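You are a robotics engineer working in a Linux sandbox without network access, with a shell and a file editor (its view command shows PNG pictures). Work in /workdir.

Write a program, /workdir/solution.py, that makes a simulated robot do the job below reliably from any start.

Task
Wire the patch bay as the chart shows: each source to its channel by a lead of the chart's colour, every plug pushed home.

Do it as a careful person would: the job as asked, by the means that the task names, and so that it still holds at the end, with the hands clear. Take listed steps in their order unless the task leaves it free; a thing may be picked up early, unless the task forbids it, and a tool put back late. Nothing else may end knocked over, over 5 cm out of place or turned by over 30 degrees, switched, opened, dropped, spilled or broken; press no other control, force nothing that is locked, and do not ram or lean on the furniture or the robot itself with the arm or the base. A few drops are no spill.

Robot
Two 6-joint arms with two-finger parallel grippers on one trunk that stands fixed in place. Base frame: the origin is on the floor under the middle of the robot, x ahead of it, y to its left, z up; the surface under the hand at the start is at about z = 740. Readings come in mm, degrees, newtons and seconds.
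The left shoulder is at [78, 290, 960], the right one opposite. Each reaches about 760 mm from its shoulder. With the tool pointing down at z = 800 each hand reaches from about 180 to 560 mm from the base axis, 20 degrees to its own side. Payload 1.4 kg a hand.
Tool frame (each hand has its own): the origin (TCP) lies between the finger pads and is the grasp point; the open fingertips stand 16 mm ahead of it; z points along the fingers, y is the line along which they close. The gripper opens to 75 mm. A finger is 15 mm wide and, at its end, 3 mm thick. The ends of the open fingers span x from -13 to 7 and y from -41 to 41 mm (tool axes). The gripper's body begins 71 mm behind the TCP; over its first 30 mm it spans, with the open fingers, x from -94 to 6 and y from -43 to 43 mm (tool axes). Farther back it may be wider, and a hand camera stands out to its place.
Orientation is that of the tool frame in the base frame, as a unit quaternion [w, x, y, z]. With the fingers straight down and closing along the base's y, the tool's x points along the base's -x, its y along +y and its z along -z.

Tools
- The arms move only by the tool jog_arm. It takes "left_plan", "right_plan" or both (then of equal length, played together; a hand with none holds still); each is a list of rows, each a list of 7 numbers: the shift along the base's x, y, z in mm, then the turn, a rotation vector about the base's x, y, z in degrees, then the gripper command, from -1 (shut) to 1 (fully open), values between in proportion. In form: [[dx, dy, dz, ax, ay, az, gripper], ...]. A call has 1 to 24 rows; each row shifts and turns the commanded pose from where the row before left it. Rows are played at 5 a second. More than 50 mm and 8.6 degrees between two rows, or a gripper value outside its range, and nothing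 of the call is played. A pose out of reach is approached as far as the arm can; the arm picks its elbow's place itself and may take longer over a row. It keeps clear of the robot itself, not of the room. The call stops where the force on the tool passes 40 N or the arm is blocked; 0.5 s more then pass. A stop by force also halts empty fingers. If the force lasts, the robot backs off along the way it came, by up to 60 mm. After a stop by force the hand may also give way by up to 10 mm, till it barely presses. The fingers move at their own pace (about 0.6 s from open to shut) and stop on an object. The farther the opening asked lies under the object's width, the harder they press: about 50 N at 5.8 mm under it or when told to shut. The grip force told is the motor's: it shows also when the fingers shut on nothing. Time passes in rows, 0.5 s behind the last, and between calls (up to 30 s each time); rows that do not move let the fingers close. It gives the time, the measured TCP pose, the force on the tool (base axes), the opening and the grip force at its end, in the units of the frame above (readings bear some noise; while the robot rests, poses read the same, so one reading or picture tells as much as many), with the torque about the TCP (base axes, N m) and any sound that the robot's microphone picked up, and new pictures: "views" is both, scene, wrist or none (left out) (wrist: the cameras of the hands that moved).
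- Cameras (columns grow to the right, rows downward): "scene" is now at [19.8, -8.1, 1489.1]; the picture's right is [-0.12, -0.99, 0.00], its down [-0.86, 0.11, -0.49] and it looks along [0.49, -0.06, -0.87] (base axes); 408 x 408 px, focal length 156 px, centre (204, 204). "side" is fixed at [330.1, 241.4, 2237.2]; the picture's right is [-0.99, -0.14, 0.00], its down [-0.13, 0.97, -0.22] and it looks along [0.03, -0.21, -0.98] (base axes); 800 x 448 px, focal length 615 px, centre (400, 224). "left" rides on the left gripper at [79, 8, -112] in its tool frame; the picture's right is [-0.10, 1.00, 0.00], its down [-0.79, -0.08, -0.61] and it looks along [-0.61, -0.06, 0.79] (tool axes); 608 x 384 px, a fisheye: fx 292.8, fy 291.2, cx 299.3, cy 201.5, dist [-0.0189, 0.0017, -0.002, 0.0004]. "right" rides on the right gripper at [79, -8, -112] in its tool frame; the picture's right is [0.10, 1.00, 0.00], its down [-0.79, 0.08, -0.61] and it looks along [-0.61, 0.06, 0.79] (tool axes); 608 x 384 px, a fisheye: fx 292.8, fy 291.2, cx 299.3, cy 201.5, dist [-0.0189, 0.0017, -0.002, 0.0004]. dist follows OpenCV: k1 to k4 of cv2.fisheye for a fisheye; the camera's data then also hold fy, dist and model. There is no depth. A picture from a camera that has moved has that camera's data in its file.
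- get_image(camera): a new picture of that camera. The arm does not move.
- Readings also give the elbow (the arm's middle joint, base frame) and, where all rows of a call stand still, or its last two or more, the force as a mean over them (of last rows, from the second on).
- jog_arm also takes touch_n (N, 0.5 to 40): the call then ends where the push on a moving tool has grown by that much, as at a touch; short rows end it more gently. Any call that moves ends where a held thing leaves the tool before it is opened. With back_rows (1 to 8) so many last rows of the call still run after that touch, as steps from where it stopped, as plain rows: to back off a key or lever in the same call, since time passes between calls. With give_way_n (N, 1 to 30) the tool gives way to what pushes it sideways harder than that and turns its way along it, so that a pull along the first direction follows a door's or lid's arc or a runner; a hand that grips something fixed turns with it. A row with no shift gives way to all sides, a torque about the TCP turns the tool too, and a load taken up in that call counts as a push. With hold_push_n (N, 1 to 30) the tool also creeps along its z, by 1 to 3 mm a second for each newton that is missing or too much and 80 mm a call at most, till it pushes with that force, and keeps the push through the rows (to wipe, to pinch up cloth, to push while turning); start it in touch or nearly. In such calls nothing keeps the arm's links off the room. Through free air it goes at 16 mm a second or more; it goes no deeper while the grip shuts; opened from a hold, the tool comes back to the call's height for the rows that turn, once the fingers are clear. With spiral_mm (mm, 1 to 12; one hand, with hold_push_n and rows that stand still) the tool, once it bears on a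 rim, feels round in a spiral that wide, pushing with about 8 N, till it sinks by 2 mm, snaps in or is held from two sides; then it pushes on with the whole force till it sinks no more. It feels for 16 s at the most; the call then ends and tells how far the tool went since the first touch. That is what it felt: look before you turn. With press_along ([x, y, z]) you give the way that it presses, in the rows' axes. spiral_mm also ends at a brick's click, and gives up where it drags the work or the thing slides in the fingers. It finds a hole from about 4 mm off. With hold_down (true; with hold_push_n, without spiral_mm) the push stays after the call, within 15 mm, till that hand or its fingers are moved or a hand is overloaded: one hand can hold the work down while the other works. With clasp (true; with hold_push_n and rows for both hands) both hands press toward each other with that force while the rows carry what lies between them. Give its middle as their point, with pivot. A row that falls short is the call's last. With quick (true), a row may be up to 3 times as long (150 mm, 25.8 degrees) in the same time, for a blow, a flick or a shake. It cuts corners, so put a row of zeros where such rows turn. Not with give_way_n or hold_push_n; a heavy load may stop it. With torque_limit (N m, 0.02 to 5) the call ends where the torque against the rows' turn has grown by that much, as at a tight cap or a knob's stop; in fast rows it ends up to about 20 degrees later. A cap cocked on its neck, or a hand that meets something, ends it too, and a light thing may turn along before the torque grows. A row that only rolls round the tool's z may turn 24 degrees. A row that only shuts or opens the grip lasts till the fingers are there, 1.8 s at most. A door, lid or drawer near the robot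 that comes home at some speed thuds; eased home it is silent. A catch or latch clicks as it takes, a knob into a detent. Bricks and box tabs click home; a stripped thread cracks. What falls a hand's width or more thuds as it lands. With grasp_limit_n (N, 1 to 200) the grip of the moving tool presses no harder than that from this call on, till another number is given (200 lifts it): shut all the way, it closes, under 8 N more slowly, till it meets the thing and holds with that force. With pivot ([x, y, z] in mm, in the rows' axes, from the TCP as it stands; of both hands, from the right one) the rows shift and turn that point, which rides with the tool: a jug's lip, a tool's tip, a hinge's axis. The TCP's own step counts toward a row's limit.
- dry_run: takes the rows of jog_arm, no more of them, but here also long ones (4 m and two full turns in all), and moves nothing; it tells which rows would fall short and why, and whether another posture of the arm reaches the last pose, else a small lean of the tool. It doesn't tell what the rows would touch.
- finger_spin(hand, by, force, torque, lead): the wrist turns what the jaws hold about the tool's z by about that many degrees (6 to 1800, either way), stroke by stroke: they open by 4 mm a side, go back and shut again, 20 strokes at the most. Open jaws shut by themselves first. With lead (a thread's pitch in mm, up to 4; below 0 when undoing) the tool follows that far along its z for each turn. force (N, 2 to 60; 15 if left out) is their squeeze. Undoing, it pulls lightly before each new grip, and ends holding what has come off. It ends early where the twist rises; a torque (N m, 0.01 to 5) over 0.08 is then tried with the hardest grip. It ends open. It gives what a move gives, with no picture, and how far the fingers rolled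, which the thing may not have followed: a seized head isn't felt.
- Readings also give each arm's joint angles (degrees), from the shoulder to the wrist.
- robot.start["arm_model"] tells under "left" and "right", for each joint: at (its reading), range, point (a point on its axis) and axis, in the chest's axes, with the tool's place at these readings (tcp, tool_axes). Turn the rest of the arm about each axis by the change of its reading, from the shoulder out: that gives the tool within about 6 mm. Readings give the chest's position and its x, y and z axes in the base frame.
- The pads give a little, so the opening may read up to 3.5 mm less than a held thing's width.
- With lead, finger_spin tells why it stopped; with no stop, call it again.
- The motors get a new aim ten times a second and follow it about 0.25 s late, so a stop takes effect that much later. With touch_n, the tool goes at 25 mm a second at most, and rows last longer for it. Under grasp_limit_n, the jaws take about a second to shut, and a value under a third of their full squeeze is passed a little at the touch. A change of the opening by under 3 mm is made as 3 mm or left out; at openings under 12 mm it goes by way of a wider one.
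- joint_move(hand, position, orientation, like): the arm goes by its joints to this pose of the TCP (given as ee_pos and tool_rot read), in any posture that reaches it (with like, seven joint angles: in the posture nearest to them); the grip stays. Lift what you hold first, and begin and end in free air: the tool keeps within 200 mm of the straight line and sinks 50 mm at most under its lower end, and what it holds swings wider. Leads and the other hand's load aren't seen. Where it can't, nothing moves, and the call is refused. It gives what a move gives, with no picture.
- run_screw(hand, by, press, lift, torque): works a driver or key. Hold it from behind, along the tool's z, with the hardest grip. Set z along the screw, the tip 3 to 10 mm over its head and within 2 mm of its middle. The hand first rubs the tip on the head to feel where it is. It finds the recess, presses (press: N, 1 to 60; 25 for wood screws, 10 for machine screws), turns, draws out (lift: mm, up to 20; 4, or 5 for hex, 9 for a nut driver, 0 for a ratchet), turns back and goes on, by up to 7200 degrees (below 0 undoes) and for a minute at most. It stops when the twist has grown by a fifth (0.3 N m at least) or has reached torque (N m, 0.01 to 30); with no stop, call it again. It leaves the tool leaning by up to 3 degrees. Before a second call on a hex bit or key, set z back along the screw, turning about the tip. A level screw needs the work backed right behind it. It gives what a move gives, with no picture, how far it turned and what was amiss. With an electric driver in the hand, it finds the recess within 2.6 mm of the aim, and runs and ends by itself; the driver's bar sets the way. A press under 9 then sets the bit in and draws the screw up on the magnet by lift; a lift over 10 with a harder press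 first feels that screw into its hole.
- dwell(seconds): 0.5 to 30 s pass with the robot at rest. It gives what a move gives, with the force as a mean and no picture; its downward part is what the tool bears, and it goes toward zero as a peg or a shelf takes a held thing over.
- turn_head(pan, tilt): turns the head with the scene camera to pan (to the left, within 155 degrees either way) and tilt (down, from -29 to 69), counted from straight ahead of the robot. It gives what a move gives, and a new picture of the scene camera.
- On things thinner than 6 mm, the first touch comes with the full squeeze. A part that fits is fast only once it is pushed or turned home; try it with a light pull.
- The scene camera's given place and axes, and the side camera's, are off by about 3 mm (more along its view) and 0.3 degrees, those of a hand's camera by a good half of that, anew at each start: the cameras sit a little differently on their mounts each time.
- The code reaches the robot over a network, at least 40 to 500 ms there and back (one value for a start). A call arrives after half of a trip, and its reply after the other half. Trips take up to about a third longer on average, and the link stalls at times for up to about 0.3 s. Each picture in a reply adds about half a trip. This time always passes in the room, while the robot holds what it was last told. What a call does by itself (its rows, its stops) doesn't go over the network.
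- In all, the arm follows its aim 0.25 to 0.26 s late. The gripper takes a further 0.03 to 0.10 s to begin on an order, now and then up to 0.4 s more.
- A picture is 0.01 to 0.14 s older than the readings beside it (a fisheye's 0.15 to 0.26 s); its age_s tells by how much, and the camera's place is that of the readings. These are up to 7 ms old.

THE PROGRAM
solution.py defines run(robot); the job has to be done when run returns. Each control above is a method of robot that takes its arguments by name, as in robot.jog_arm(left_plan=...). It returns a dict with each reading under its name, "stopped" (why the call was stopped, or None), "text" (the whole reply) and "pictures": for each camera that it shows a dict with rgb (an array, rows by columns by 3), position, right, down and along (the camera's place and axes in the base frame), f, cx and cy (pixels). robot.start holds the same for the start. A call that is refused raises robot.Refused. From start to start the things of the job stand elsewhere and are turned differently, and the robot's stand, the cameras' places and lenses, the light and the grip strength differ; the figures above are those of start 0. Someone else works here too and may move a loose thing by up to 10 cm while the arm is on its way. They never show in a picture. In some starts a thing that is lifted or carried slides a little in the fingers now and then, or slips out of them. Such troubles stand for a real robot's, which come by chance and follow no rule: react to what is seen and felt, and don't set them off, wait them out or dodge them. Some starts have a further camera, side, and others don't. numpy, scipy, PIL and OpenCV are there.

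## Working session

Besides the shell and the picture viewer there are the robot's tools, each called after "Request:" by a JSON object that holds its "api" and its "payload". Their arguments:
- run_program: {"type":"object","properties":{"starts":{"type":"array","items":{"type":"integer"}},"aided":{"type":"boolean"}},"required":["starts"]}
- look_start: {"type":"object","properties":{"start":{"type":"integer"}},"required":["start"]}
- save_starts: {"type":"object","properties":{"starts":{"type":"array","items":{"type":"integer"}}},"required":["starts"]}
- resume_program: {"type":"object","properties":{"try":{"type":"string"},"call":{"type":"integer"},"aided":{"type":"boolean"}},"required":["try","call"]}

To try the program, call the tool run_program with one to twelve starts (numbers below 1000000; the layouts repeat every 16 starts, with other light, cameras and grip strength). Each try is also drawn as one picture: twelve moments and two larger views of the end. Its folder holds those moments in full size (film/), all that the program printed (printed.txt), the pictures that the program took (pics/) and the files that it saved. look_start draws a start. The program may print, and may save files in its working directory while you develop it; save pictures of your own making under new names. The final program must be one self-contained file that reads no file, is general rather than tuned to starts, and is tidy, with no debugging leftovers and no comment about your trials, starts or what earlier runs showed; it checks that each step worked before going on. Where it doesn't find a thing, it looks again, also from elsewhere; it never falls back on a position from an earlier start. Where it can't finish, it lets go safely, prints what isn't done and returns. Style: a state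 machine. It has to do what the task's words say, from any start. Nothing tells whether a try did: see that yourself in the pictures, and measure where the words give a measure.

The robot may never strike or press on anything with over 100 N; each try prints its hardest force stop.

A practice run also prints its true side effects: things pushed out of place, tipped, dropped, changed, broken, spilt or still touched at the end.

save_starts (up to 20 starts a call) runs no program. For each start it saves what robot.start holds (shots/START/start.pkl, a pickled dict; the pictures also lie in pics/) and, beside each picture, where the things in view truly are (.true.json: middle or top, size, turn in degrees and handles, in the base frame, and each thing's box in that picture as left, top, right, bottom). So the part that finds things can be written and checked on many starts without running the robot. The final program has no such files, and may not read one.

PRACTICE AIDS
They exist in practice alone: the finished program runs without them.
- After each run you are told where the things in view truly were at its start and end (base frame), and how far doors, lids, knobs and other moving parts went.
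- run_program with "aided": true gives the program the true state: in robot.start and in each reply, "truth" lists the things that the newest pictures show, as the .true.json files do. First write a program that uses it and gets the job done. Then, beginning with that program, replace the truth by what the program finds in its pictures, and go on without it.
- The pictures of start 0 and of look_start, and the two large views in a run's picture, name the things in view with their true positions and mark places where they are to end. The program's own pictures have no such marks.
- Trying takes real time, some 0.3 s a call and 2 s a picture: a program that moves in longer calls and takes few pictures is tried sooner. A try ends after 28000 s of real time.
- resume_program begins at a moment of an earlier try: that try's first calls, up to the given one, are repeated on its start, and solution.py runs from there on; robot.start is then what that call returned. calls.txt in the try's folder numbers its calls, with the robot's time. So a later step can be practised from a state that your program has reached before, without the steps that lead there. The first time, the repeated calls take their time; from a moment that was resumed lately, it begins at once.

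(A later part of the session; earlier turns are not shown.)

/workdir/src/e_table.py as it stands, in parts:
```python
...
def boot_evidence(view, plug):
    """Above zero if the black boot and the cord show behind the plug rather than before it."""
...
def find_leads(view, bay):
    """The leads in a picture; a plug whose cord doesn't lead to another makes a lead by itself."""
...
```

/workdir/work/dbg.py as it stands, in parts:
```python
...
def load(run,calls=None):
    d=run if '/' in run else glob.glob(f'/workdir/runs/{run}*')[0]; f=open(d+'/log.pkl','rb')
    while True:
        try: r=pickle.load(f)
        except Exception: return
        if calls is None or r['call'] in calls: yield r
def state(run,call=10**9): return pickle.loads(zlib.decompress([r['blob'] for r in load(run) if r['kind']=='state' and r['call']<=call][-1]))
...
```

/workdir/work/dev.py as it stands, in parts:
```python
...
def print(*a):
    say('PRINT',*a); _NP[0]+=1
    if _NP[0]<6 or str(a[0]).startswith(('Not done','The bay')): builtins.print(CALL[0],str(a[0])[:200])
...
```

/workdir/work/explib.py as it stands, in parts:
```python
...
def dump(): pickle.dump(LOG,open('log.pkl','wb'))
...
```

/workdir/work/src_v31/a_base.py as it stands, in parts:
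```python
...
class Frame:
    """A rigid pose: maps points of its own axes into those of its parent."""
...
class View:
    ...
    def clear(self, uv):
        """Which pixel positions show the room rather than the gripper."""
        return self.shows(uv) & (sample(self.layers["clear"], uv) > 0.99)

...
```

Request:
{"api": "run_program", "payload": {"starts": [0,1,2,3,4,5,6,7,8,9,11,14], "aided": true}}

```text
start 0: the program ran to its end; ended at 651 s after 302 calls; force stops 0; side effects: none; picture: runs/032_start0/film.png
truly, at the start (base frame, mm): red patch lead middle [504.0, 341.0, 743.0]; red patch plug middle [540.0, 241.0, 747.0], turned 129.0 degrees; red patch plug middle [501.0, 234.0, 747.0], turned 145.0 degrees; red patch lead middle [337.0, -376.0, 743.0]; red patch plug middle [333.0, -269.0, 747.0], turned 132.0 degrees; red patch plug middle [294.0, -278.0, 747.0], turned 159.0 degrees; red patch lead middle [636.0, -510.0, 743.0]; red patch plug middle [659.0, -406.0, 747.0], turned 117.0 degrees; red patch plug middle [620.0, -404.0, 747.0], turned 144.0 degrees; blue patch lead middle [337.0, 304.0, 743.0]; blue patch plug middle [335.0, 197.0, 747.0], turned 0.0 degrees; blue patch plug middle [296.0, 205.0, 747.0], turned 110.0 degrees; blue patch lead middle [541.0, -471.0, 743.0]; blue patch plug middle [562.0, -367.0, 747.0], turned 15.0 degrees; blue patch plug middle [522.0, -366.0, 747.0], turned 108.0 degrees; blue patch lead middle [392.0, -82.0, 743.0]
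truly, at the end (base frame, mm): red patch lead middle [474.0, 335.0, 743.0]; red patch plug middle [515.0, 238.0, 747.0], turned -163.0 degrees; red patch plug middle [502.0, 234.0, 747.0], turned -159.0 degrees; red patch lead middle [337.0, -376.0, 743.0]; red patch plug middle [333.0, -269.0, 747.0], turned 132.0 degrees; red patch plug middle [294.0, -278.0, 747.0], turned 159.0 degrees; red patch lead middle [503.0, -394.0, 753.0]; red patch plug middle [584.0, -462.0, 747.0], turned 76.0 degrees; red patch plug middle [618.0, -392.0, 747.0], turned 98.0 degrees; blue patch lead middle [329.0, 354.0, 743.0]; blue patch plug middle [361.0, 251.0, 747.0], turned 177.0 degrees; blue patch plug middle [314.0, 248.0, 747.0], turned 173.0 degrees; blue patch lead middle [504.0, -458.0, 743.0]; blue patch plug middle [525.0, -350.0, 747.0], turned -5.0 degrees; blue patch plug middle [502.0, -359.0, 747.0], turned 153.0 degrees; blue patch lead middle [392.0, -82.0, 743.0]
302 Not done: source 1 lacks its red plug; channel 2 lacks its red plug; source 2 lacks its red plug; channel 4 lacks its red plug; source 3 lacks its red plug; channel 1 lacks its red plug; source 4 lack

start 1: the program ran to its end; ended at 683 s after 359 calls; force stops 0; side effects: none; picture: runs/032_start1/film.png
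truly, at the start (base frame, mm): red patch lead middle [426.0, 184.0, 743.0]; red patch plug middle [405.0, 87.0, 747.0], turned 150.0 degrees; red patch plug middle [366.0, 94.0, 747.0], turned -6.0 degrees; red patch lead middle [319.0, -396.0, 743.0]; red patch plug middle [284.0, -295.0, 747.0], turned 157.0 degrees; red patch plug middle [249.0, -315.0, 747.0], turned 135.0 degrees; red patch lead middle [571.0, -467.0, 743.0]; red patch plug middle [617.0, -370.0, 747.0], turned 112.0 degrees; red patch plug middle [578.0, -360.0, 747.0], turned 90.0 degrees; blue patch lead middle [303.0, 188.0, 743.0]; blue patch plug middle [282.0, 83.0, 747.0], turned -10.0 degrees; blue patch plug middle [245.0, 98.0, 747.0], turned 100.0 degrees; blue patch lead middle [503.0, -485.0, 743.0]; blue patch plug middle [499.0, -378.0, 747.0], turned 35.0 degrees; blue patch plug middle [460.0, -387.0, 747.0], turned 90.0 degrees; blue patch lead middle [395.0, -260.0, 743.0]
truly, at the end (base frame, mm): red patch lead middle [368.0, 129.0, 743.0]; red patch plug middle [360.0, 29.0, 747.0], turned 1.0 degrees; red patch plug middle [325.0, 32.0, 747.0], turned 143.0 degrees; red patch lead middle [319.0, -396.0, 743.0]; red patch plug middle [284.0, -295.0, 747.0], turned 157.0 degrees; red patch plug middle [249.0, -315.0, 747.0], turned 135.0 degrees; red patch lead middle [427.0, -458.0, 747.0]; red patch plug middle [516.0, -409.0, 747.0], turned 175.0 degrees; red patch plug middle [507.0, -383.0, 748.0], turned 177.0 degrees; blue patch lead middle [357.0, 187.0, 743.0]; blue patch plug middle [316.0, 89.0, 747.0], turned 147.0 degrees; blue patch plug middle [304.0, 98.0, 747.0], turned 155.0 degrees; blue patch lead middle [479.0, -485.0, 743.0]; blue patch plug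 middle [465.0, -379.0, 747.0], turned 13.0 degrees; blue patch plug middle [452.0, -386.0, 747.0], turned 8.0 degrees; blue patch lead middle [370.0, -252.0, 743.0]
359 Not done: source 1 lacks its red plug; channel 2 lacks its red plug; source 2 lacks its red plug; channel 4 lacks its red plug; source 3 lacks its red plug; channel 1 lacks its red plug; source 4 lack

start 2: the program ran to its end; ended at 649 s after 315 calls; force stops 0; side effects: none; picture: runs/032_start2/film.png
truly, at the start (base frame, mm): red patch lead middle [484.0, 257.0, 746.0]; red patch plug middle [518.0, 157.0, 747.0], turned -157.0 degrees; red patch plug middle [483.0, 156.0, 748.0], turned -163.0 degrees; red patch lead middle [344.0, -415.0, 743.0]; red patch plug middle [333.0, -308.0, 747.0], turned 178.0 degrees; red patch plug middle [295.0, -323.0, 747.0], turned 30.0 degrees; red patch lead middle [675.0, -512.0, 743.0]; red patch plug middle [644.0, -409.0, 747.0], turned 147.0 degrees; red patch plug middle [608.0, -428.0, 747.0], turned 173.0 degrees; blue patch lead middle [327.0, 243.0, 743.0]; blue patch plug middle [340.0, 137.0, 747.0], turned 94.0 degrees; blue patch plug middle [300.0, 140.0, 747.0], turned 142.0 degrees; blue patch lead middle [513.0, -564.0, 743.0]; blue patch plug middle [535.0, -459.0, 747.0], turned 14.0 degrees; blue patch plug middle [495.0, -459.0, 747.0], turned 108.0 degrees; blue patch lead middle [310.0, -149.0, 743.0]
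truly, at the end (base frame, mm): red patch lead middle [432.0, 255.0, 746.0]; red patch plug middle [526.0, 210.0, 747.0], turned -156.0 degrees; red patch plug middle [509.0, 192.0, 748.0], turned -42.0 degrees; red patch lead middle [270.0, -414.0, 743.0]; red patch plug middle [342.0, -326.0, 747.0], turned -25.0 degrees; red patch plug middle [299.0, -319.0, 747.0], turned -27.0 degrees; red patch lead middle [674.0, -491.0, 743.0]; red patch plug middle [574.0, -468.0, 747.0], turned -98.0 degrees; red patch plug middle [566.0, -490.0, 747.0], turned 100.0 degrees; blue patch lead middle [367.0, 298.0, 743.0]; blue patch plug middle [330.0, 200.0, 747.0], turned 142.0 degrees; blue patch plug middle [316.0, 205.0, 747.0], turned 153.0 degrees; blue patch lead middle [429.0, -529.0, 743.0]; blue patch plug middle [522.0, -471.0, 747.0], turned 120.0 degrees; blue patch plug middle [497.0, -452.0, 747.0], turned -48.0 degrees; blue patch lead middle [306.0, -145.0, 743.0]
315 Not done: source 1 lacks its red plug; channel 2 lacks its red plug; source 2 lacks its red plug; channel 4 lacks its red plug; source 3 lacks its red plug; channel 1 lacks its red plug; source 4 lack

start 3: the program ran to its end; ended at 619 s after 292 calls; force stops 0; side effects: none; picture: runs/032_start3/film.png
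truly, at the start (base frame, mm): red patch lead middle [514.0, 350.0, 743.0]; red patch plug middle [540.0, 247.0, 747.0], turned 50.0 degrees; red patch plug middle [500.0, 244.0, 747.0], turned 168.0 degrees; red patch lead middle [329.0, -291.0, 743.0]; red patch plug middle [369.0, -191.0, 747.0], turned 108.0 degrees; red patch plug middle [330.0, -184.0, 747.0], turned 135.0 degrees; red patch lead middle [625.0, -451.0, 743.0]; red patch plug middle [667.0, -352.0, 747.0], turned 106.0 degrees; red patch plug middle [628.0, -344.0, 747.0], turned 133.0 degrees; blue patch lead middle [385.0, 324.0, 743.0]; blue patch plug middle [382.0, 218.0, 747.0], turned -7.0 degrees; blue patch plug middle [343.0, 224.0, 747.0], turned 155.0 degrees; blue patch lead middle [542.0, -421.0, 743.0]; blue patch plug middle [553.0, -315.0, 747.0], turned 20.0 degrees; blue patch plug middle [514.0, -318.0, 747.0], turned 113.0 degrees; blue patch lead middle [334.0, -35.0, 743.0]
truly, at the end (base frame, mm): red patch lead middle [500.0, 377.0, 743.0]; red patch plug middle [534.0, 280.0, 747.0], turned -170.0 degrees; red patch plug middle [506.0, 269.0, 747.0], turned 9.0 degrees; red patch lead middle [402.0, -267.0, 743.0]; red patch plug middle [354.0, -170.0, 747.0], turned -177.0 degrees; red patch plug middle [300.0, -216.0, 747.0], turned 73.0 degrees; red patch lead middle [533.0, -438.0, 743.0]; red patch plug middle [636.0, -402.0, 747.0], turned -47.0 degrees; red patch plug middle [604.0, -358.0, 747.0], turned 110.0 degrees; blue patch lead middle [385.0, 324.0, 743.0]; blue patch plug middle [382.0, 218.0, 747.0], turned -7.0 degrees; blue patch plug middle [343.0, 224.0, 747.0], turned 155.0 degrees; blue patch lead middle [477.0, -410.0, 743.0]; blue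 patch plug middle [548.0, -330.0, 747.0], turned -10.0 degrees; blue patch plug middle [515.0, -312.0, 747.0], turned -22.0 degrees; blue patch lead middle [370.0, -26.0, 743.0]
292 Not done: source 1 lacks its red plug; channel 2 lacks its red plug; source 2 lacks its red plug; channel 4 lacks its red plug; source 3 lacks its red plug; channel 1 lacks its red plug; source 4 lack

start 4: the program ran to its end; ended at 599 s after 280 calls; force stops 0; side effects: none; picture: runs/032_start4/film.png
truly, at the start (base frame, mm): red patch lead middle [423.0, 119.0, 743.0]; red patch plug middle [427.0, 12.0, 747.0], turned 67.0 degrees; red patch plug middle [387.0, 19.0, 747.0], turned 137.0 degrees; red patch lead middle [302.0, -432.0, 743.0]; red patch plug middle [322.0, -327.0, 747.0], turned 119.0 degrees; red patch plug middle [282.0, -327.0, 747.0], turned 145.0 degrees; red patch lead middle [574.0, -537.0, 743.0]; red patch plug middle [627.0, -444.0, 747.0], turned 104.0 degrees; red patch plug middle [590.0, -431.0, 747.0], turned 112.0 degrees; blue patch lead middle [320.0, 231.0, 743.0]; blue patch plug middle [360.0, 132.0, 747.0], turned 23.0 degrees; blue patch plug middle [321.0, 124.0, 747.0], turned 133.0 degrees; blue patch lead middle [518.0, -530.0, 743.0]; blue patch plug middle [545.0, -427.0, 747.0], turned 10.0 degrees; blue patch plug middle [506.0, -424.0, 747.0], turned 108.0 degrees; blue patch lead middle [407.0, -241.0, 743.0]
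truly, at the end (base frame, mm): red patch lead middle [380.0, 116.0, 743.0]; red patch plug middle [385.0, 11.0, 747.0], turned 15.0 degrees; red patch plug middle [368.0, 12.0, 747.0], turned 17.0 degrees; red patch lead middle [302.0, -432.0, 743.0]; red patch plug middle [322.0, -327.0, 747.0], turned 119.0 degrees; red patch plug middle [282.0, -327.0, 747.0], turned 145.0 degrees; red patch lead middle [502.0, -510.0, 750.0]; red patch plug middle [605.0, -500.0, 747.0], turned 108.0 degrees; red patch plug middle [596.0, -450.0, 747.0], turned 121.0 degrees; blue patch lead middle [319.0, 231.0, 743.0]; blue patch plug middle [352.0, 131.0, 747.0], turned -175.0 degrees; blue patch plug middle [321.0, 124.0, 747.0], turned 151.0 degrees; blue patch lead middle [475.0, -546.0, 743.0]; blue patch plug middle [523.0, -447.0, 747.0], turned -20.0 degrees; blue patch plug middle [471.0, -441.0, 747.0], turned -2.0 degrees; blue patch lead middle [407.0, -241.0, 743.0]
280 Not done: source 1 lacks its red plug; channel 2 lacks its red plug; source 2 lacks its red plug; channel 4 lacks its red plug; source 3 lacks its red plug; channel 1 lacks its red plug; source 4 lack

start 5: the program ran to its end; ended at 752 s after 321 calls; force stops 0; side effects: none; picture: runs/032_start5/film.png
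truly, at the start (base frame, mm): red patch lead middle [510.0, 418.0, 743.0]; red patch plug middle [538.0, 315.0, 747.0], turned 124.0 degrees; red patch plug middle [498.0, 312.0, 747.0], turned 141.0 degrees; red patch lead middle [291.0, -333.0, 743.0]; red patch plug middle [333.0, -234.0, 747.0], turned 106.0 degrees; red patch plug middle [294.0, -226.0, 747.0], turned 133.0 degrees; red patch lead middle [663.0, -409.0, 743.0]; red patch plug middle [657.0, -302.0, 747.0], turned 133.0 degrees; red patch plug middle [618.0, -312.0, 747.0], turned 160.0 degrees; blue patch lead middle [343.0, 351.0, 743.0]; blue patch plug middle [356.0, 245.0, 747.0], turned 8.0 degrees; blue patch plug middle [316.0, 247.0, 747.0], turned 118.0 degrees; blue patch lead middle [539.0, -402.0, 743.0]; blue patch plug middle [560.0, -297.0, 747.0], turned 15.0 degrees; blue patch plug middle [520.0, -297.0, 747.0], turned 108.0 degrees; blue patch lead middle [395.0, -113.0, 743.0]
truly, at the end (base frame, mm): red patch lead middle [426.0, 402.0, 745.0]; red patch plug middle [476.0, 310.0, 747.0], turned -51.0 degrees; red patch plug middle [461.0, 303.0, 747.0], turned -25.0 degrees; red patch lead middle [344.0, -310.0, 743.0]; red patch plug middle [398.0, -225.0, 747.0], turned 160.0 degrees; red patch plug middle [388.0, -212.0, 747.0], turned -32.0 degrees; red patch lead middle [616.0, -374.0, 743.0]; red patch plug middle [653.0, -264.0, 747.0], turned 150.0 degrees; red patch plug middle [537.0, -286.0, 747.0], turned -155.0 degrees; blue patch lead middle [337.0, 351.0, 743.0]; blue patch plug middle [355.0, 244.0, 747.0], turned 173.0 degrees; blue patch plug middle [316.0, 247.0, 747.0], turned 174.0 degrees; blue patch lead middle [504.0, -407.0, 743.0]; blue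 patch plug middle [499.0, -305.0, 747.0], turned 29.0 degrees; blue patch plug middle [483.0, -302.0, 747.0], turned 11.0 degrees; blue patch lead middle [373.0, -121.0, 743.0]
321 Not done: source 1 lacks its red plug; channel 2 lacks its red plug; source 2 lacks its red plug; channel 4 lacks its red plug; source 3 lacks its red plug; channel 1 lacks its red plug; source 4 lack

start 6: the program ran to its end; ended at 665 s after 280 calls; force stops 0; side effects: none; picture: runs/032_start6/film.png
truly, at the start (base frame, mm): red patch lead middle [575.0, 193.0, 743.0]; red patch plug middle [595.0, 88.0, 747.0], turned 130.0 degrees; red patch plug middle [555.0, 88.0, 747.0], turned 128.0 degrees; red patch lead middle [440.0, -463.0, 743.0]; red patch plug middle [433.0, -354.0, 747.0], turned 34.0 degrees; red patch plug middle [395.0, -368.0, 747.0], turned -175.0 degrees; red patch lead middle [634.0, -577.0, 745.0]; red patch plug middle [704.0, -496.0, 747.0], turned 148.0 degrees; red patch plug middle [684.0, -486.0, 747.0], turned 142.0 degrees; blue patch lead middle [380.0, 142.0, 743.0]; blue patch plug middle [412.0, 40.0, 747.0], turned 18.0 degrees; blue patch plug middle [372.0, 35.0, 747.0], turned 128.0 degrees; blue patch lead middle [579.0, -607.0, 745.0]; blue patch plug middle [593.0, -505.0, 747.0], turned 5.0 degrees; blue patch plug middle [559.0, -499.0, 747.0], turned 1.0 degrees; blue patch lead middle [457.0, -175.0, 743.0]
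truly, at the end (base frame, mm): red patch lead middle [516.0, 178.0, 743.0]; red patch plug middle [518.0, 67.0, 747.0], turned 177.0 degrees; red patch plug middle [504.0, 82.0, 747.0], turned -179.0 degrees; red patch lead middle [365.0, -456.0, 743.0]; red patch plug middle [429.0, -364.0, 747.0], turned -19.0 degrees; red patch plug middle [399.0, -362.0, 747.0], turned 139.0 degrees; red patch lead middle [550.0, -598.0, 746.0]; red patch plug middle [659.0, -571.0, 747.0], turned 112.0 degrees; red patch plug middle [632.0, -537.0, 747.0], turned 125.0 degrees; blue patch lead middle [308.0, 104.0, 743.0]; blue patch plug middle [396.0, 48.0, 747.0], turned -134.0 degrees; blue patch plug middle [378.0, 23.0, 747.0], turned -133.0 degrees; blue patch lead middle [507.0, -604.0, 745.0]; blue patch plug middle [566.0, -520.0, 747.0], turned -25.0 degrees; blue patch plug middle [556.0, -509.0, 747.0], turned -35.0 degrees; blue patch lead middle [431.0, -193.0, 743.0]
280 Not done: source 1 lacks its red plug; channel 2 lacks its red plug; source 2 lacks its red plug; channel 4 lacks its red plug; source 3 lacks its red plug; channel 1 lacks its red plug; source 4 lack

start 7: the program ran to its end; ended at 696 s after 323 calls; force stops 0; side effects: none; picture: runs/032_start7/film.png
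truly, at the start (base frame, mm): red patch lead middle [544.0, 391.0, 744.0]; red patch plug middle [551.0, 282.0, 747.0], turned 53.0 degrees; red patch plug middle [518.0, 291.0, 747.0], turned -122.0 degrees; red patch lead middle [339.0, -335.0, 743.0]; red patch plug middle [374.0, -233.0, 747.0], turned 111.0 degrees; red patch plug middle [334.0, -227.0, 747.0], turned 137.0 degrees; red patch lead middle [673.0, -410.0, 743.0]; red patch plug middle [639.0, -308.0, 747.0], turned 148.0 degrees; red patch plug middle [604.0, -328.0, 747.0], turned 174.0 degrees; blue patch lead middle [268.0, 282.0, 743.0]; blue patch plug middle [333.0, 196.0, 747.0], turned -156.0 degrees; blue patch plug middle [297.0, 179.0, 747.0], turned -156.0 degrees; blue patch lead middle [535.0, -459.0, 743.0]; blue patch plug middle [554.0, -354.0, 747.0], turned 16.0 degrees; blue patch plug middle [514.0, -355.0, 747.0], turned 109.0 degrees; blue patch lead middle [347.0, -53.0, 743.0]
truly, at the end (base frame, mm): red patch lead middle [499.0, 397.0, 745.0]; red patch plug middle [542.0, 297.0, 747.0], turned -154.0 degrees; red patch plug middle [510.0, 295.0, 747.0], turned -158.0 degrees; red patch lead middle [339.0, -335.0, 743.0]; red patch plug middle [374.0, -233.0, 747.0], turned 111.0 degrees; red patch plug middle [334.0, -227.0, 747.0], turned 137.0 degrees; red patch lead middle [512.0, -408.0, 743.0]; red patch plug middle [604.0, -366.0, 747.0], turned 122.0 degrees; red patch plug middle [602.0, -348.0, 747.0], turned 110.0 degrees; blue patch lead middle [259.0, 272.0, 742.0]; blue patch plug middle [330.0, 187.0, 747.0], turned -149.0 degrees; blue patch plug middle [284.0, 170.0, 747.0], turned -153.0 degrees; blue patch lead middle [418.0, -398.0, 749.0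]; blue patch plug middle [524.0, -376.0, 747.0], turned -117.0 degrees; blue patch plug middle [494.0, -320.0, 747.0], turned 161.0 degrees; blue patch lead middle [278.0, -16.0, 743.0]
323 Not done: source 1 lacks its red plug; channel 2 lacks its red plug; source 2 lacks its red plug; channel 4 lacks its red plug; source 3 lacks its red plug; channel 1 lacks its red plug; source 4 lack

start 8: the program ran to its end; ended at 644 s after 328 calls; force stops 0; side effects: none; picture: runs/032_start8/film.png
truly, at the start (base frame, mm): red patch lead middle [482.0, 315.0, 743.0]; red patch plug middle [495.0, 209.0, 747.0], turned 116.0 degrees; red patch plug middle [455.0, 212.0, 747.0], turned 132.0 degrees; red patch lead middle [272.0, -364.0, 743.0]; red patch plug middle [329.0, -273.0, 747.0], turned 98.0 degrees; red patch plug middle [292.0, -259.0, 747.0], turned 124.0 degrees; red patch lead middle [560.0, -495.0, 743.0]; red patch plug middle [614.0, -402.0, 747.0], turned 100.0 degrees; red patch plug middle [577.0, -389.0, 747.0], turned 126.0 degrees; blue patch lead middle [271.0, 193.0, 743.0]; blue patch plug middle [307.0, 92.0, 747.0], turned 21.0 degrees; blue patch plug middle [267.0, 86.0, 747.0], turned 131.0 degrees; blue patch lead middle [477.0, -487.0, 743.0]; blue patch plug middle [505.0, -384.0, 747.0], turned 11.0 degrees; blue patch plug middle [465.0, -381.0, 747.0], turned 104.0 degrees; blue patch lead middle [371.0, -68.0, 743.0]
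truly, at the end (base frame, mm): red patch lead middle [368.0, 271.0, 747.0]; red patch plug middle [461.0, 220.0, 747.0], turned -102.0 degrees; red patch plug middle [452.0, 209.0, 747.0], turned -105.0 degrees; red patch lead middle [337.0, -350.0, 743.0]; red patch plug middle [336.0, -246.0, 747.0], turned 176.0 degrees; red patch plug middle [301.0, -247.0, 747.0], turned 20.0 degrees; red patch lead middle [406.0, -458.0, 752.0]; red patch plug middle [499.0, -415.0, 747.0], turned 143.0 degrees; red patch plug middle [492.0, -390.0, 748.0], turned 158.0 degrees; blue patch lead middle [270.0, 192.0, 743.0]; blue patch plug middle [305.0, 91.0, 747.0], turned -170.0 degrees; blue patch plug middle [267.0, 86.0, 747.0], turned 110.0 degrees; blue patch lead middle [445.0, -481.0, 743.0]; blue patch plug middle [460.0, -375.0, 747.0], turned -1.0 degrees; blue patch plug middle [446.0, -377.0, 747.0], turned -9.0 degrees; blue patch lead middle [311.0, -49.0, 743.0]
328 Not done: source 1 lacks its red plug; channel 2 lacks its red plug; source 2 lacks its red plug; channel 4 lacks its red plug; source 3 lacks its red plug; channel 1 lacks its red plug; source 4 lack

start 9: the program ran to its end; ended at 674 s after 352 calls; force stops 0; side effects: none; picture: runs/032_start9/film.png
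truly, at the start (base frame, mm): red patch lead middle [531.0, 194.0, 743.0]; red patch plug middle [549.0, 89.0, 747.0], turned 118.0 degrees; red patch plug middle [509.0, 90.0, 747.0], turned 135.0 degrees; red patch lead middle [335.0, -464.0, 743.0]; red patch plug middle [332.0, -357.0, 747.0], turned 136.0 degrees; red patch plug middle [293.0, -365.0, 747.0], turned 144.0 degrees; red patch lead middle [641.0, -578.0, 743.0]; red patch plug middle [663.0, -473.0, 747.0], turned 118.0 degrees; red patch plug middle [623.0, -473.0, 747.0], turned 144.0 degrees; blue patch lead middle [417.0, 72.0, 743.0]; blue patch plug middle [412.0, -35.0, 747.0], turned -2.0 degrees; blue patch plug middle [373.0, -25.0, 747.0], turned 108.0 degrees; blue patch lead middle [527.0, -617.0, 743.0]; blue patch plug middle [564.0, -517.0, 747.0], turned 6.0 degrees; blue patch plug middle [524.0, -510.0, 747.0], turned 99.0 degrees; blue patch lead middle [375.0, -305.0, 743.0]
truly, at the end (base frame, mm): red patch lead middle [554.0, 228.0, 743.0]; red patch plug middle [549.0, 124.0, 747.0], turned 4.0 degrees; red patch plug middle [502.0, 130.0, 747.0], turned 35.0 degrees; red patch lead middle [334.0, -462.0, 743.0]; red patch plug middle [331.0, -355.0, 747.0], turned 22.0 degrees; red patch plug middle [292.0, -364.0, 747.0], turned 21.0 degrees; red patch lead middle [461.0, -562.0, 746.0]; red patch plug middle [561.0, -542.0, 747.0], turned 112.0 degrees; red patch plug middle [561.0, -519.0, 747.0], turned 108.0 degrees; blue patch lead middle [348.0, 79.0, 743.0]; blue patch plug middle [442.0, 20.0, 747.0], turned 59.0 degrees; blue patch plug middle [388.0, -22.0, 747.0], turned 41.0 degrees; blue patch lead middle [426.0, -546.0, 743.0]; blue patch plug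 middle [525.0, -509.0, 747.0], turned -60.0 degrees; blue patch plug middle [517.0, -497.0, 747.0], turned -67.0 degrees; blue patch lead middle [409.0, -291.0, 743.0]
352 Not done: source 1 lacks its red plug; channel 2 lacks its red plug; source 2 lacks its red plug; channel 4 lacks its red plug; source 3 lacks its red plug; channel 1 lacks its red plug; source 4 lack

start 11: the program ran to its end; ended at 689 s after 323 calls; force stops 0; side effects: none; picture: runs/032_start11/film.png
truly, at the start (base frame, mm): red patch lead middle [541.0, 205.0, 743.0]; red patch plug middle [551.0, 99.0, 747.0], turned 115.0 degrees; red patch plug middle [511.0, 102.0, 747.0], turned 131.0 degrees; red patch lead middle [293.0, -464.0, 743.0]; red patch plug middle [354.0, -376.0, 747.0], turned 95.0 degrees; red patch plug middle [317.0, -360.0, 747.0], turned 121.0 degrees; red patch lead middle [681.0, -596.0, 743.0]; red patch plug middle [686.0, -489.0, 747.0], turned 127.0 degrees; red patch plug middle [647.0, -494.0, 747.0], turned 154.0 degrees; blue patch lead middle [382.0, 93.0, 747.0]; blue patch plug middle [384.0, -15.0, 747.0], turned 169.0 degrees; blue patch plug middle [345.0, -8.0, 747.0], turned 169.0 degrees; blue patch lead middle [549.0, -599.0, 743.0]; blue patch plug middle [566.0, -493.0, 747.0], turned 17.0 degrees; blue patch plug middle [526.0, -494.0, 747.0], turned 111.0 degrees; blue patch lead middle [395.0, -231.0, 743.0]
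truly, at the end (base frame, mm): red patch lead middle [504.0, 209.0, 743.0]; red patch plug middle [550.0, 108.0, 747.0], turned -174.0 degrees; red patch plug middle [479.0, 103.0, 747.0], turned 161.0 degrees; red patch lead middle [293.0, -464.0, 743.0]; red patch plug middle [354.0, -376.0, 747.0], turned 95.0 degrees; red patch plug middle [317.0, -360.0, 747.0], turned 121.0 degrees; red patch lead middle [650.0, -560.0, 743.0]; red patch plug middle [673.0, -446.0, 747.0], turned 19.0 degrees; red patch plug middle [578.0, -474.0, 747.0], turned -161.0 degrees; blue patch lead middle [359.0, 93.0, 748.0]; blue patch plug middle [366.0, -17.0, 747.0], turned 2.0 degrees; blue patch plug middle [330.0, -6.0, 747.0], turned 167.0 degrees; blue patch lead middle [442.0, -583.0, 743.0]; blue patch plug middle [545.0, -540.0, 747.0], turned 106.0 degrees; blue patch plug middle [490.0, -485.0, 747.0], turned -21.0 degrees; blue patch lead middle [409.0, -227.0, 743.0]
323 Not done: source 1 lacks its red plug; channel 2 lacks its red plug; source 2 lacks its red plug; channel 4 lacks its red plug; source 3 lacks its red plug; channel 1 lacks its red plug; source 4 lack

start 14: the program ran to its end; ended at 716 s after 325 calls; force stops 0; side effects: none; picture: runs/032_start14/film.png
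truly, at the start (base frame, mm): red patch lead middle [521.0, 256.0, 743.0]; red patch plug middle [537.0, 150.0, 747.0], turned 117.0 degrees; red patch plug middle [497.0, 151.0, 747.0], turned 134.0 degrees; red patch lead middle [356.0, -462.0, 743.0]; red patch plug middle [358.0, -355.0, 747.0], turned 133.0 degrees; red patch plug middle [319.0, -362.0, 747.0], turned 141.0 degrees; red patch lead middle [670.0, -539.0, 743.0]; red patch plug middle [655.0, -432.0, 747.0], turned 138.0 degrees; red patch plug middle [617.0, -445.0, 747.0], turned 165.0 degrees; blue patch lead middle [281.0, 154.0, 743.0]; blue patch plug middle [342.0, 66.0, 747.0], turned 36.0 degrees; blue patch plug middle [306.0, 50.0, 747.0], turned 172.0 degrees; blue patch lead middle [508.0, -577.0, 745.0]; blue patch plug middle [555.0, -487.0, 747.0], turned 160.0 degrees; blue patch plug middle [526.0, -468.0, 747.0], turned -15.0 degrees; blue patch lead middle [400.0, -312.0, 743.0]
truly, at the end (base frame, mm): red patch lead middle [506.0, 264.0, 743.0]; red patch plug middle [526.0, 156.0, 747.0], turned 179.0 degrees; red patch plug middle [451.0, 167.0, 747.0], turned 155.0 degrees; red patch lead middle [356.0, -462.0, 743.0]; red patch plug middle [356.0, -356.0, 747.0], turned 13.0 degrees; red patch plug middle [319.0, -362.0, 747.0], turned 134.0 degrees; red patch lead middle [593.0, -555.0, 743.0]; red patch plug middle [569.0, -449.0, 747.0], turned -171.0 degrees; red patch plug middle [557.0, -460.0, 747.0], turned -177.0 degrees; blue patch lead middle [326.0, 177.0, 743.0]; blue patch plug middle [331.0, 75.0, 747.0], turned 0.0 degrees; blue patch plug middle [299.0, 71.0, 747.0], turned 168.0 degrees; blue patch lead middle [508.0, -576.0, 745.0]; blue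 patch plug middle [543.0, -482.0, 747.0], turned -5.0 degrees; blue patch plug middle [526.0, -468.0, 747.0], turned -16.0 degrees; blue patch lead middle [345.0, -303.0, 754.0]
325 Not done: source 1 lacks its red plug; channel 2 lacks its red plug; source 2 lacks its red plug; channel 4 lacks its red plug; source 3 lacks its red plug; channel 1 lacks its red plug; source 4 lack
```

```bash
cd /workdir && cat > work/t108.py <<'E'
import glob,re,collections,sys
R=collections.defaultdict(list)
for d in sorted(glob.glob('/workdir/runs/%s_*'%sys.argv[1])):
    for l in open(d+'/out.txt'):
        m=re.match(r'\[(\d+) \d+s\] TEST (\(.*?\)) (\w+) ?(.*)',l)
        if 'CRASH' in l: print(d,l)
        if m:
            c,g,k,r=m.groups(); n=d.split('start')[1]
            R[g].append(r.split()[-1] if k=='ok' else '%s/%s'%(r.split()[-1],r.split()[-3]) if k=='dragged' else '%s[%s:%s %s]'%(k[0].upper(),n,c,' '.join(r.split()[-2:])))
for g in sorted(R,key=lambda g:eval(g)[3]): print(g,*R[g])
E
python3 work/t108.py 032
```

```text
(48, 7, -140, -65) F[0:136 plug alone] 25/58 12/80 235/80 39/64 F[3:110 plug alone] F[4:123 it was] 38/71 F[6:113 it was] F[7:152 plug alone] 291/64 250/80
(35, 0, 20, -65) 27/80 280/80 14/43 F[14:272 plug alone] F[2:279 plug alone] 13/33 24/80 32/80 F[6:225 plug alone] 31/80 32/60 18/71
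(20, 0, 0, -45) 6/73 10/80 13/66 6/31 19/57 14/47 357/52 12/41 13/31 11/33 19/80 14/54
(48, 7, 40, -45) 28/80 4/44 16/79 5/54 17/41 44/80 20/69 32/80 33/80 225/80 58/66 32/31
(48, 0, 130, -20) 25/36 18/45 14/33 26/36 13/80 73/73 12/47 11/60 15/80 F[7:69 plug alone] 28/33 29/41
(48, 7, 50, -20) 29/80 19/80 16/56 20/80 26/68 27/80 38/80 172/63 F[6:190 plug alone] 34/80 29/80 23/80
(48, 14, 50, 0) 1.1 F[0:36 measured one] F[1:35 plug alone] R[11:38 miss 80] F[14:35 plug alone] 1.8 F[3:35 plug alone] 2.8 F[5:34 plug alone] F[6:34 plug alone] 4.9 F[7:55 -320. 756.]] F[8:34 plug alone] 2.2 F[9:35 -482. 762.]]
(48, 14, 40, 0) 3.3 0.2 8.3 F[14:72 measured one] 2.6 -1.1 F[3:56 268. 764.]] F[4:76 plug alone] 3.3 2.3 -1.2 -2.1 5.2
(20, 28, 30, 0) F[0:120 plug alone] F[1:128 plug alone] F[11:124 plug alone] -3.9 F[14:116 -461. 768.]] F[2:116 plug alone] F[3:95 plug alone] F[4:114 plug alone] F[5:114 plug alone] F[6:107 plug alone] -4.1 F[8:114 plug alone] F[9:138 plug alone]
(5, 28, 0, 0) -5.7 -5.4 -0.0 F[11:174 138. 759.]] -4.9 F[14:167 170. 762.]] -5.6 -3.7 -4.7 -5.6 -1.4 -2.5 -0.8 F[8:154 -438. 764.]] -0.5
(48, 7, 50, 0) 2.1 4.8 7.1 5.0 4.3 5.5 7.2 6.2 8.0 6.2 5.2 6.3
(20, 21, 10, 0) -2.8 2.3 4.3 -2.0 2.1 0.5 F[3:218 -416. 762.]] -0.2 -0.7 1.6 1.0 -1.7 2.6
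(48, 14, -130, 0) F[0:273 plug alone] F[1:325 plug alone] F[11:292 plug alone] -0.9 R[2:287 miss 16] -1.9 F[4:249 plug alone] F[5:291 plug alone] -6.1 4.8 F[8:290 measured one] 2.2
(35, 0, 30, 38) 18/62 11/75 18/37 14/73 13/56 21/42 43/80 7/40 22/41 24/40 16/63 12/54
```

```bash
cd /workdir && grep -H "TEST.*dragged.*miss [0-9][0-9][0-9]" runs/032_*/out.txt | sed 's/runs.032_//' | cut -c1-140; cat work/t60.py
```

```text
start1/out.txt:[309 591s] TEST (35, 0, 20, -65) dragged (-186,191,-122) (-140,-94,137) way 80 miss 280
start14/out.txt:[143 350s] TEST (48, 7, -140, -65) dragged (170,-315,88) (-125,-230,100) way 80 miss 235
start4/out.txt:[96 239s] TEST (20, 0, 0, -45) dragged (-64,153,-99) (-173,-194,89) way 52 miss 357
start5/out.txt:[229 554s] TEST (48, 7, 50, -20) dragged (-178,-218,108) (23,-310,122) way 63 miss 172
start7/out.txt:[318 686s] TEST (48, 7, 40, -45) dragged (201,-264,82) (-74,-211,90) way 80 miss 225
start8/out.txt:[142 308s] TEST (48, 7, -140, -65) dragged (-67,249,-96) (161,305,-44) way 64 miss 291
start9/out.txt:[162 343s] TEST (48, 7, -140, -65) dragged (192,317,-106) (-135,258,-66) way 80 miss 250
exec(open('/workdir/work/dbg.py').read())
ims=[]
for a in sys.argv[3:]:
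    s,c=a.split(':'); run=s if '_' in s else sys.argv[1]+'_start'+s
    for r in load(run,{int(c)}):
        if r['kind']=='call' and r['view'] is not None: ims.append(upright_pic(r['view'],'%s %s %s'%(a,r['hand'][0],r['who'][-2:][0]),float(sys.argv[2])))
sheet(ims,max(3,int(2.4/float(sys.argv[2]))))
```

```bash
cd /workdir && timeout 300 python3 work/t60.py 032 0.8 032_start1/:309 14:143 4:96 5:229 7:318 8:142 9:162 2>&1 | tail -3; timeout 300 python3 - <<'E'
import sys; sys.argv=['x','032','0.8','/workdir/runs/032_start1:309','14:143','4:96','5:229','7:318','8:142','9:162']
exec(open('/workdir/work/t60.py').read())
E
```

```text
             ~~~~^^^^^^^^^^^^^^
  File "<string>", line 10, in load
FileNotFoundError: [Errno 2] No such file or directory: '032_start1//log.pkl'
```

View /workdir/work/m.png

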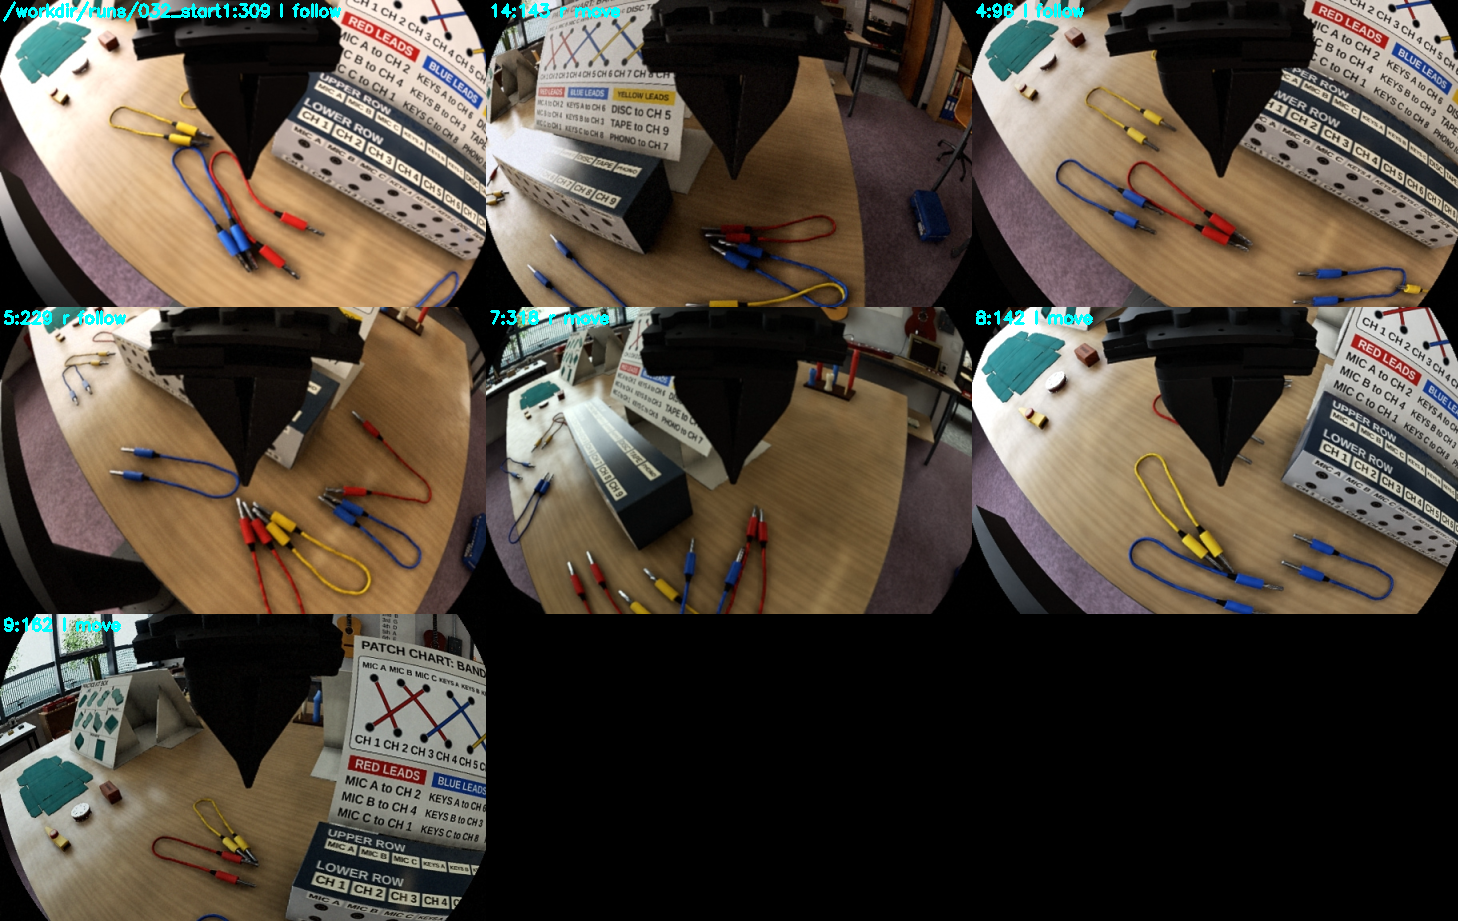

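```bash
cd /workdir && cat > work/t109.py <<'E'
exec(open('/workdir/work/dbg.py').read())
if not os.path.exists('/workdir/work/twins.pkl'):
    out=[]
    for n,cs in ((1,(308,309)),(14,(142,143)),(4,(95,96)),(5,(228,229)),(7,(317,318)),(8,(141,142)),(9,(161,162))):
        d='/workdir/runs/032_start%d'%n; bay=state(d,40).bay
        for r in load(d,set(cs)):
            if r['kind']=='call' and r['view'] is not None: out.append(((n,r['call']),{k:v for k,v in r['view'].__dict__.items() if k!='camera'},(r['view'].camera.origin,r['view'].camera.axes),(bay.origin,bay.axes)))
    pickle.dump(out,open('/workdir/work/twins.pkl','wb'))
_lp=lying_plug; Q=[]
def lying_plug(v,g,s=None):
    r=_lp(v,g,s); Q.append(r); return r
for (k,d,c,b),col in zip(pickle.load(open('/workdir/work/twins.pkl','rb')),range(99)):
    v=object.__new__(View); v.__dict__.update(d); v.camera=Frame(*c); bay=Frame(*b); Q.clear()
    col={1:'blue',14:'red',4:'red',5:'red',7:'red',8:'yellow',9:'yellow'}[k[0]]
    L=find_leads(v,bay)
    print(k,col,'fits',['(%d,%d,%d %.2f e%.1f)'%(*p.centre[:2],p.yaw,p.quality,boot_evidence(v,p)) for p in Q[1::2] if p.colour==col],'\n    leads',[['(%d,%d)'%tuple(p.centre[:2]) for p in l.plugs]+[round(l.slant)] for l in L if l.colour==col])
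E
timeout 500 python3 work/t109.py
```

```text
(1, 308) blue fits ['(312,-190,12 0.55 e0.4)', '(333,102,-175 0.33 e0.4)', '(304,-181,78 0.63 e0.3)', '(327,89,146 0.49 e0.3)', '(318,-196,71 0.68 e0.3)', '(337,108,148 0.49 e0.1)', '(303,-180,78 0.62 e0.4)'] 
    leads [['(304,-181)', 43]]
(1, 309) blue fits ['(326,103,173 0.39 e0.4)', '(321,91,147 0.54 e0.4)', '(331,110,147 0.38 e0.2)'] 
    leads []
(14, 142) red fits ['(568,-462,30 0.36 e0.3)', '(572,-476,33 0.42 e0.6)', '(567,-458,41 0.43 e0.1)', '(573,-486,-38 0.26 e-0.0)', '(572,-519,-108 0.24 e1.7)', '(593,-504,-91 0.28 e0.9)', '(617,-612,-176 0.37 e0.9)', '(630,-598,77 0.29 e0.1)', '(583,-557,-90 0.18 e1.0)', '(607,-602,-51 0.44 e1.7)', '(618,-553,100 0.29 e0.1)'] 
    leads []
(14, 143) red fits ['(568,-478,9 0.39 e0.2)', '(565,-464,36 0.44 e0.0)', '(569,-482,31 0.42 e0.5)', '(565,-523,-88 0.48 e1.5)', '(591,-512,-95 0.28 e0.5)', '(606,-620,176 0.31 e0.6)', '(623,-612,-113 0.21 e0.1)', '(591,-602,-83 0.19 e0.0)', '(600,-537,-46 0.21 e2.1)', '(573,-549,-63 0.19 e0.9)', '(582,-575,-86 0.20 e0.8)'] 
    leads []
(4, 95) red fits ['(369,9,-1 0.38 e0.0)', '(370,25,6 0.27 e0.2)', '(312,-336,89 0.91 e1.6)', '(272,-336,89 0.91 e1.6)', '(370,30,0 0.39 e0.1)', '(377,164,176 0.27 e0.1)', '(314,-363,94 0.49 e0.2)', '(380,64,85 0.34 e0.1)', '(274,-369,-83 0.29 e1.6)', '(362,65,85 0.42 e2.7)', '(394,150,111 0.24 e-0.1)', '(302,-325,-27 0.37 e0.7)'] 
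    leads [['(312,-336)', 50], ['(272,-336)', 50]]
(4, 96) red fits ['(367,13,-2 0.45 e0.1)', '(366,32,169 0.52 e-0.0)', '(368,5,-4 0.12 e0.1)', '(375,40,93 0.34 e0.6)', '(372,169,0 0.23 e0.1)', '(358,70,84 0.38 e2.2)', '(373,512,-3 0.33 e0.1)', '(390,158,115 0.23 e0.0)', '(353,108,-70 0.28 e0.5)', '(377,70,93 0.39 e2.4)'] 
    leads []
(5, 228) red fits ['(381,-234,-32 0.32 e0.0)', '(388,-219,126 0.40 e0.3)', '(525,-303,131 0.91 e1.8)', '(381,-236,136 0.48 e0.1)', '(320,-361,176 0.24 e-0.1)', '(304,-347,102 0.29 e0.3)', '(615,-425,-174 0.39 e0.2)', '(636,-328,-66 0.22 e1.4)', '(551,-345,-74 0.28 e1.4)', '(377,-279,-87 0.20 e1.3)', '(630,-398,-84 0.24 e-0.4)', '(353,-259,-106 0.30 e0.5)'] 
    leads [['(525,-303)', 35]]
(5, 229) red fits ['(376,-230,-34 0.33 e-0.0)', '(639,-273,81 0.83 e3.0)', '(385,-217,117 0.43 e0.1)', '(515,-302,126 0.87 e2.3)', '(375,-231,136 0.46 e0.2)', '(639,-273,77 0.81 e3.0)', '(602,-425,-162 0.38 e0.4)', '(630,-319,-127 0.34 e0.1)', '(624,-354,-78 0.21 e0.2)', '(586,-422,148 0.35 e0.3)', '(541,-344,-80 0.21 e0.3)', '(614,-400,-88 0.26 e0.2)'] 
    leads [['(639,-273)', '(515,-302)', 45]]
(7, 317) red fits ['(612,-338,-67 0.28 e0.1)', '(602,-343,-70 0.39 e0.3)', '(617,-335,-84 0.47 e0.2)', '(564,-350,-152 0.51 e0.7)', '(593,-353,173 0.46 e-0.5)', '(478,-422,-35 0.13 e0.7)', '(571,-376,-141 0.47 e0.2)', '(554,-395,-120 0.24 e0.9)', '(500,-425,-148 0.23 e1.5)'] 
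    leads []
(7, 318) red fits ['(603,-350,-69 0.57 e0.2)', '(617,-343,89 0.39 e0.0)', '(344,-230,83 0.83 e3.7)', '(383,-234,83 0.85 e3.8)', '(602,-350,-68 0.57 e0.2)', '(566,-362,19 0.37 e1.0)', '(625,-339,-41 0.20 e0.3)', '(379,-281,-78 0.30 e0.8)', '(569,-381,-141 0.47 e0.2)', '(524,-418,9 0.14 e0.2)', '(497,-385,-154 0.57 e0.8)', '(334,-215,175 0.19 e0.8)'] 
    leads [['(344,-230)', 37], ['(383,-234)', 35]]
(8, 141) yellow fits ['(309,180,-23 0.39 e0.2)', '(314,190,159 0.52 e0.0)', '(316,572,37 0.37 e0.2)', '(502,331,87 0.28 e0.1)', '(305,197,53 0.33 e0.5)', '(307,175,-47 0.44 e0.0)', '(593,277,103 0.34 e0.7)', '(362,322,-178 0.30 e0.1)', '(547,266,144 0.38 e0.4)', '(382,303,90 0.23 e0.2)', '(316,562,109 0.17 e0.7)', '(335,220,77 0.42 e3.0)'] 
    leads []
(8, 142) yellow fits ['(304,182,-27 0.48 e0.3)', '(308,193,156 0.53 e0.1)', '(312,584,5 0.45 e0.2)', '(302,179,126 0.48 e0.1)', '(302,642,81 0.32 e1.3)', '(303,204,53 0.27 e0.5)', '(358,325,-6 0.21 e-0.1)', '(376,306,94 0.24 e0.2)', '(307,241,87 0.37 e2.9)', '(330,222,76 0.35 e3.1)', '(304,574,-90 0.26 e0.6)', '(360,268,76 0.21 e0.2)'] 
    leads []
(9, 161) yellow fits ['(578,167,-14 0.40 e0.3)', '(585,179,-36 0.34 e0.1)', '(573,159,-22 0.46 e0.3)', '(665,279,64 0.25 e1.1)', '(610,199,50 0.39 e1.0)', '(591,184,-17 0.20 e0.2)', '(588,223,88 0.42 e2.4)', '(640,306,-174 0.36 e0.2)', '(628,294,58 0.42 e1.4)', '(626,227,75 0.21 e0.6)', '(643,246,-113 0.27 e0.4)', '(602,249,-128 0.25 e0.5)'] 
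    leads []
(9, 162) yellow fits ['(577,174,-4 0.44 e0.3)', '(360,487,35 0.37 e0.2)', '(584,182,-53 0.52 e0.2)', '(577,171,-43 0.40 e0.1)', '(347,547,89 0.41 e1.0)', '(656,282,-101 0.42 e0.2)', '(587,229,83 0.38 e1.9)', '(361,497,-49 0.53 e0.1)', '(607,200,52 0.36 e0.2)', '(639,306,-174 0.36 e0.2)', '(355,491,99 0.46 e1.3)', '(360,500,-51 0.52 e0.1)'] 
    leads []
```

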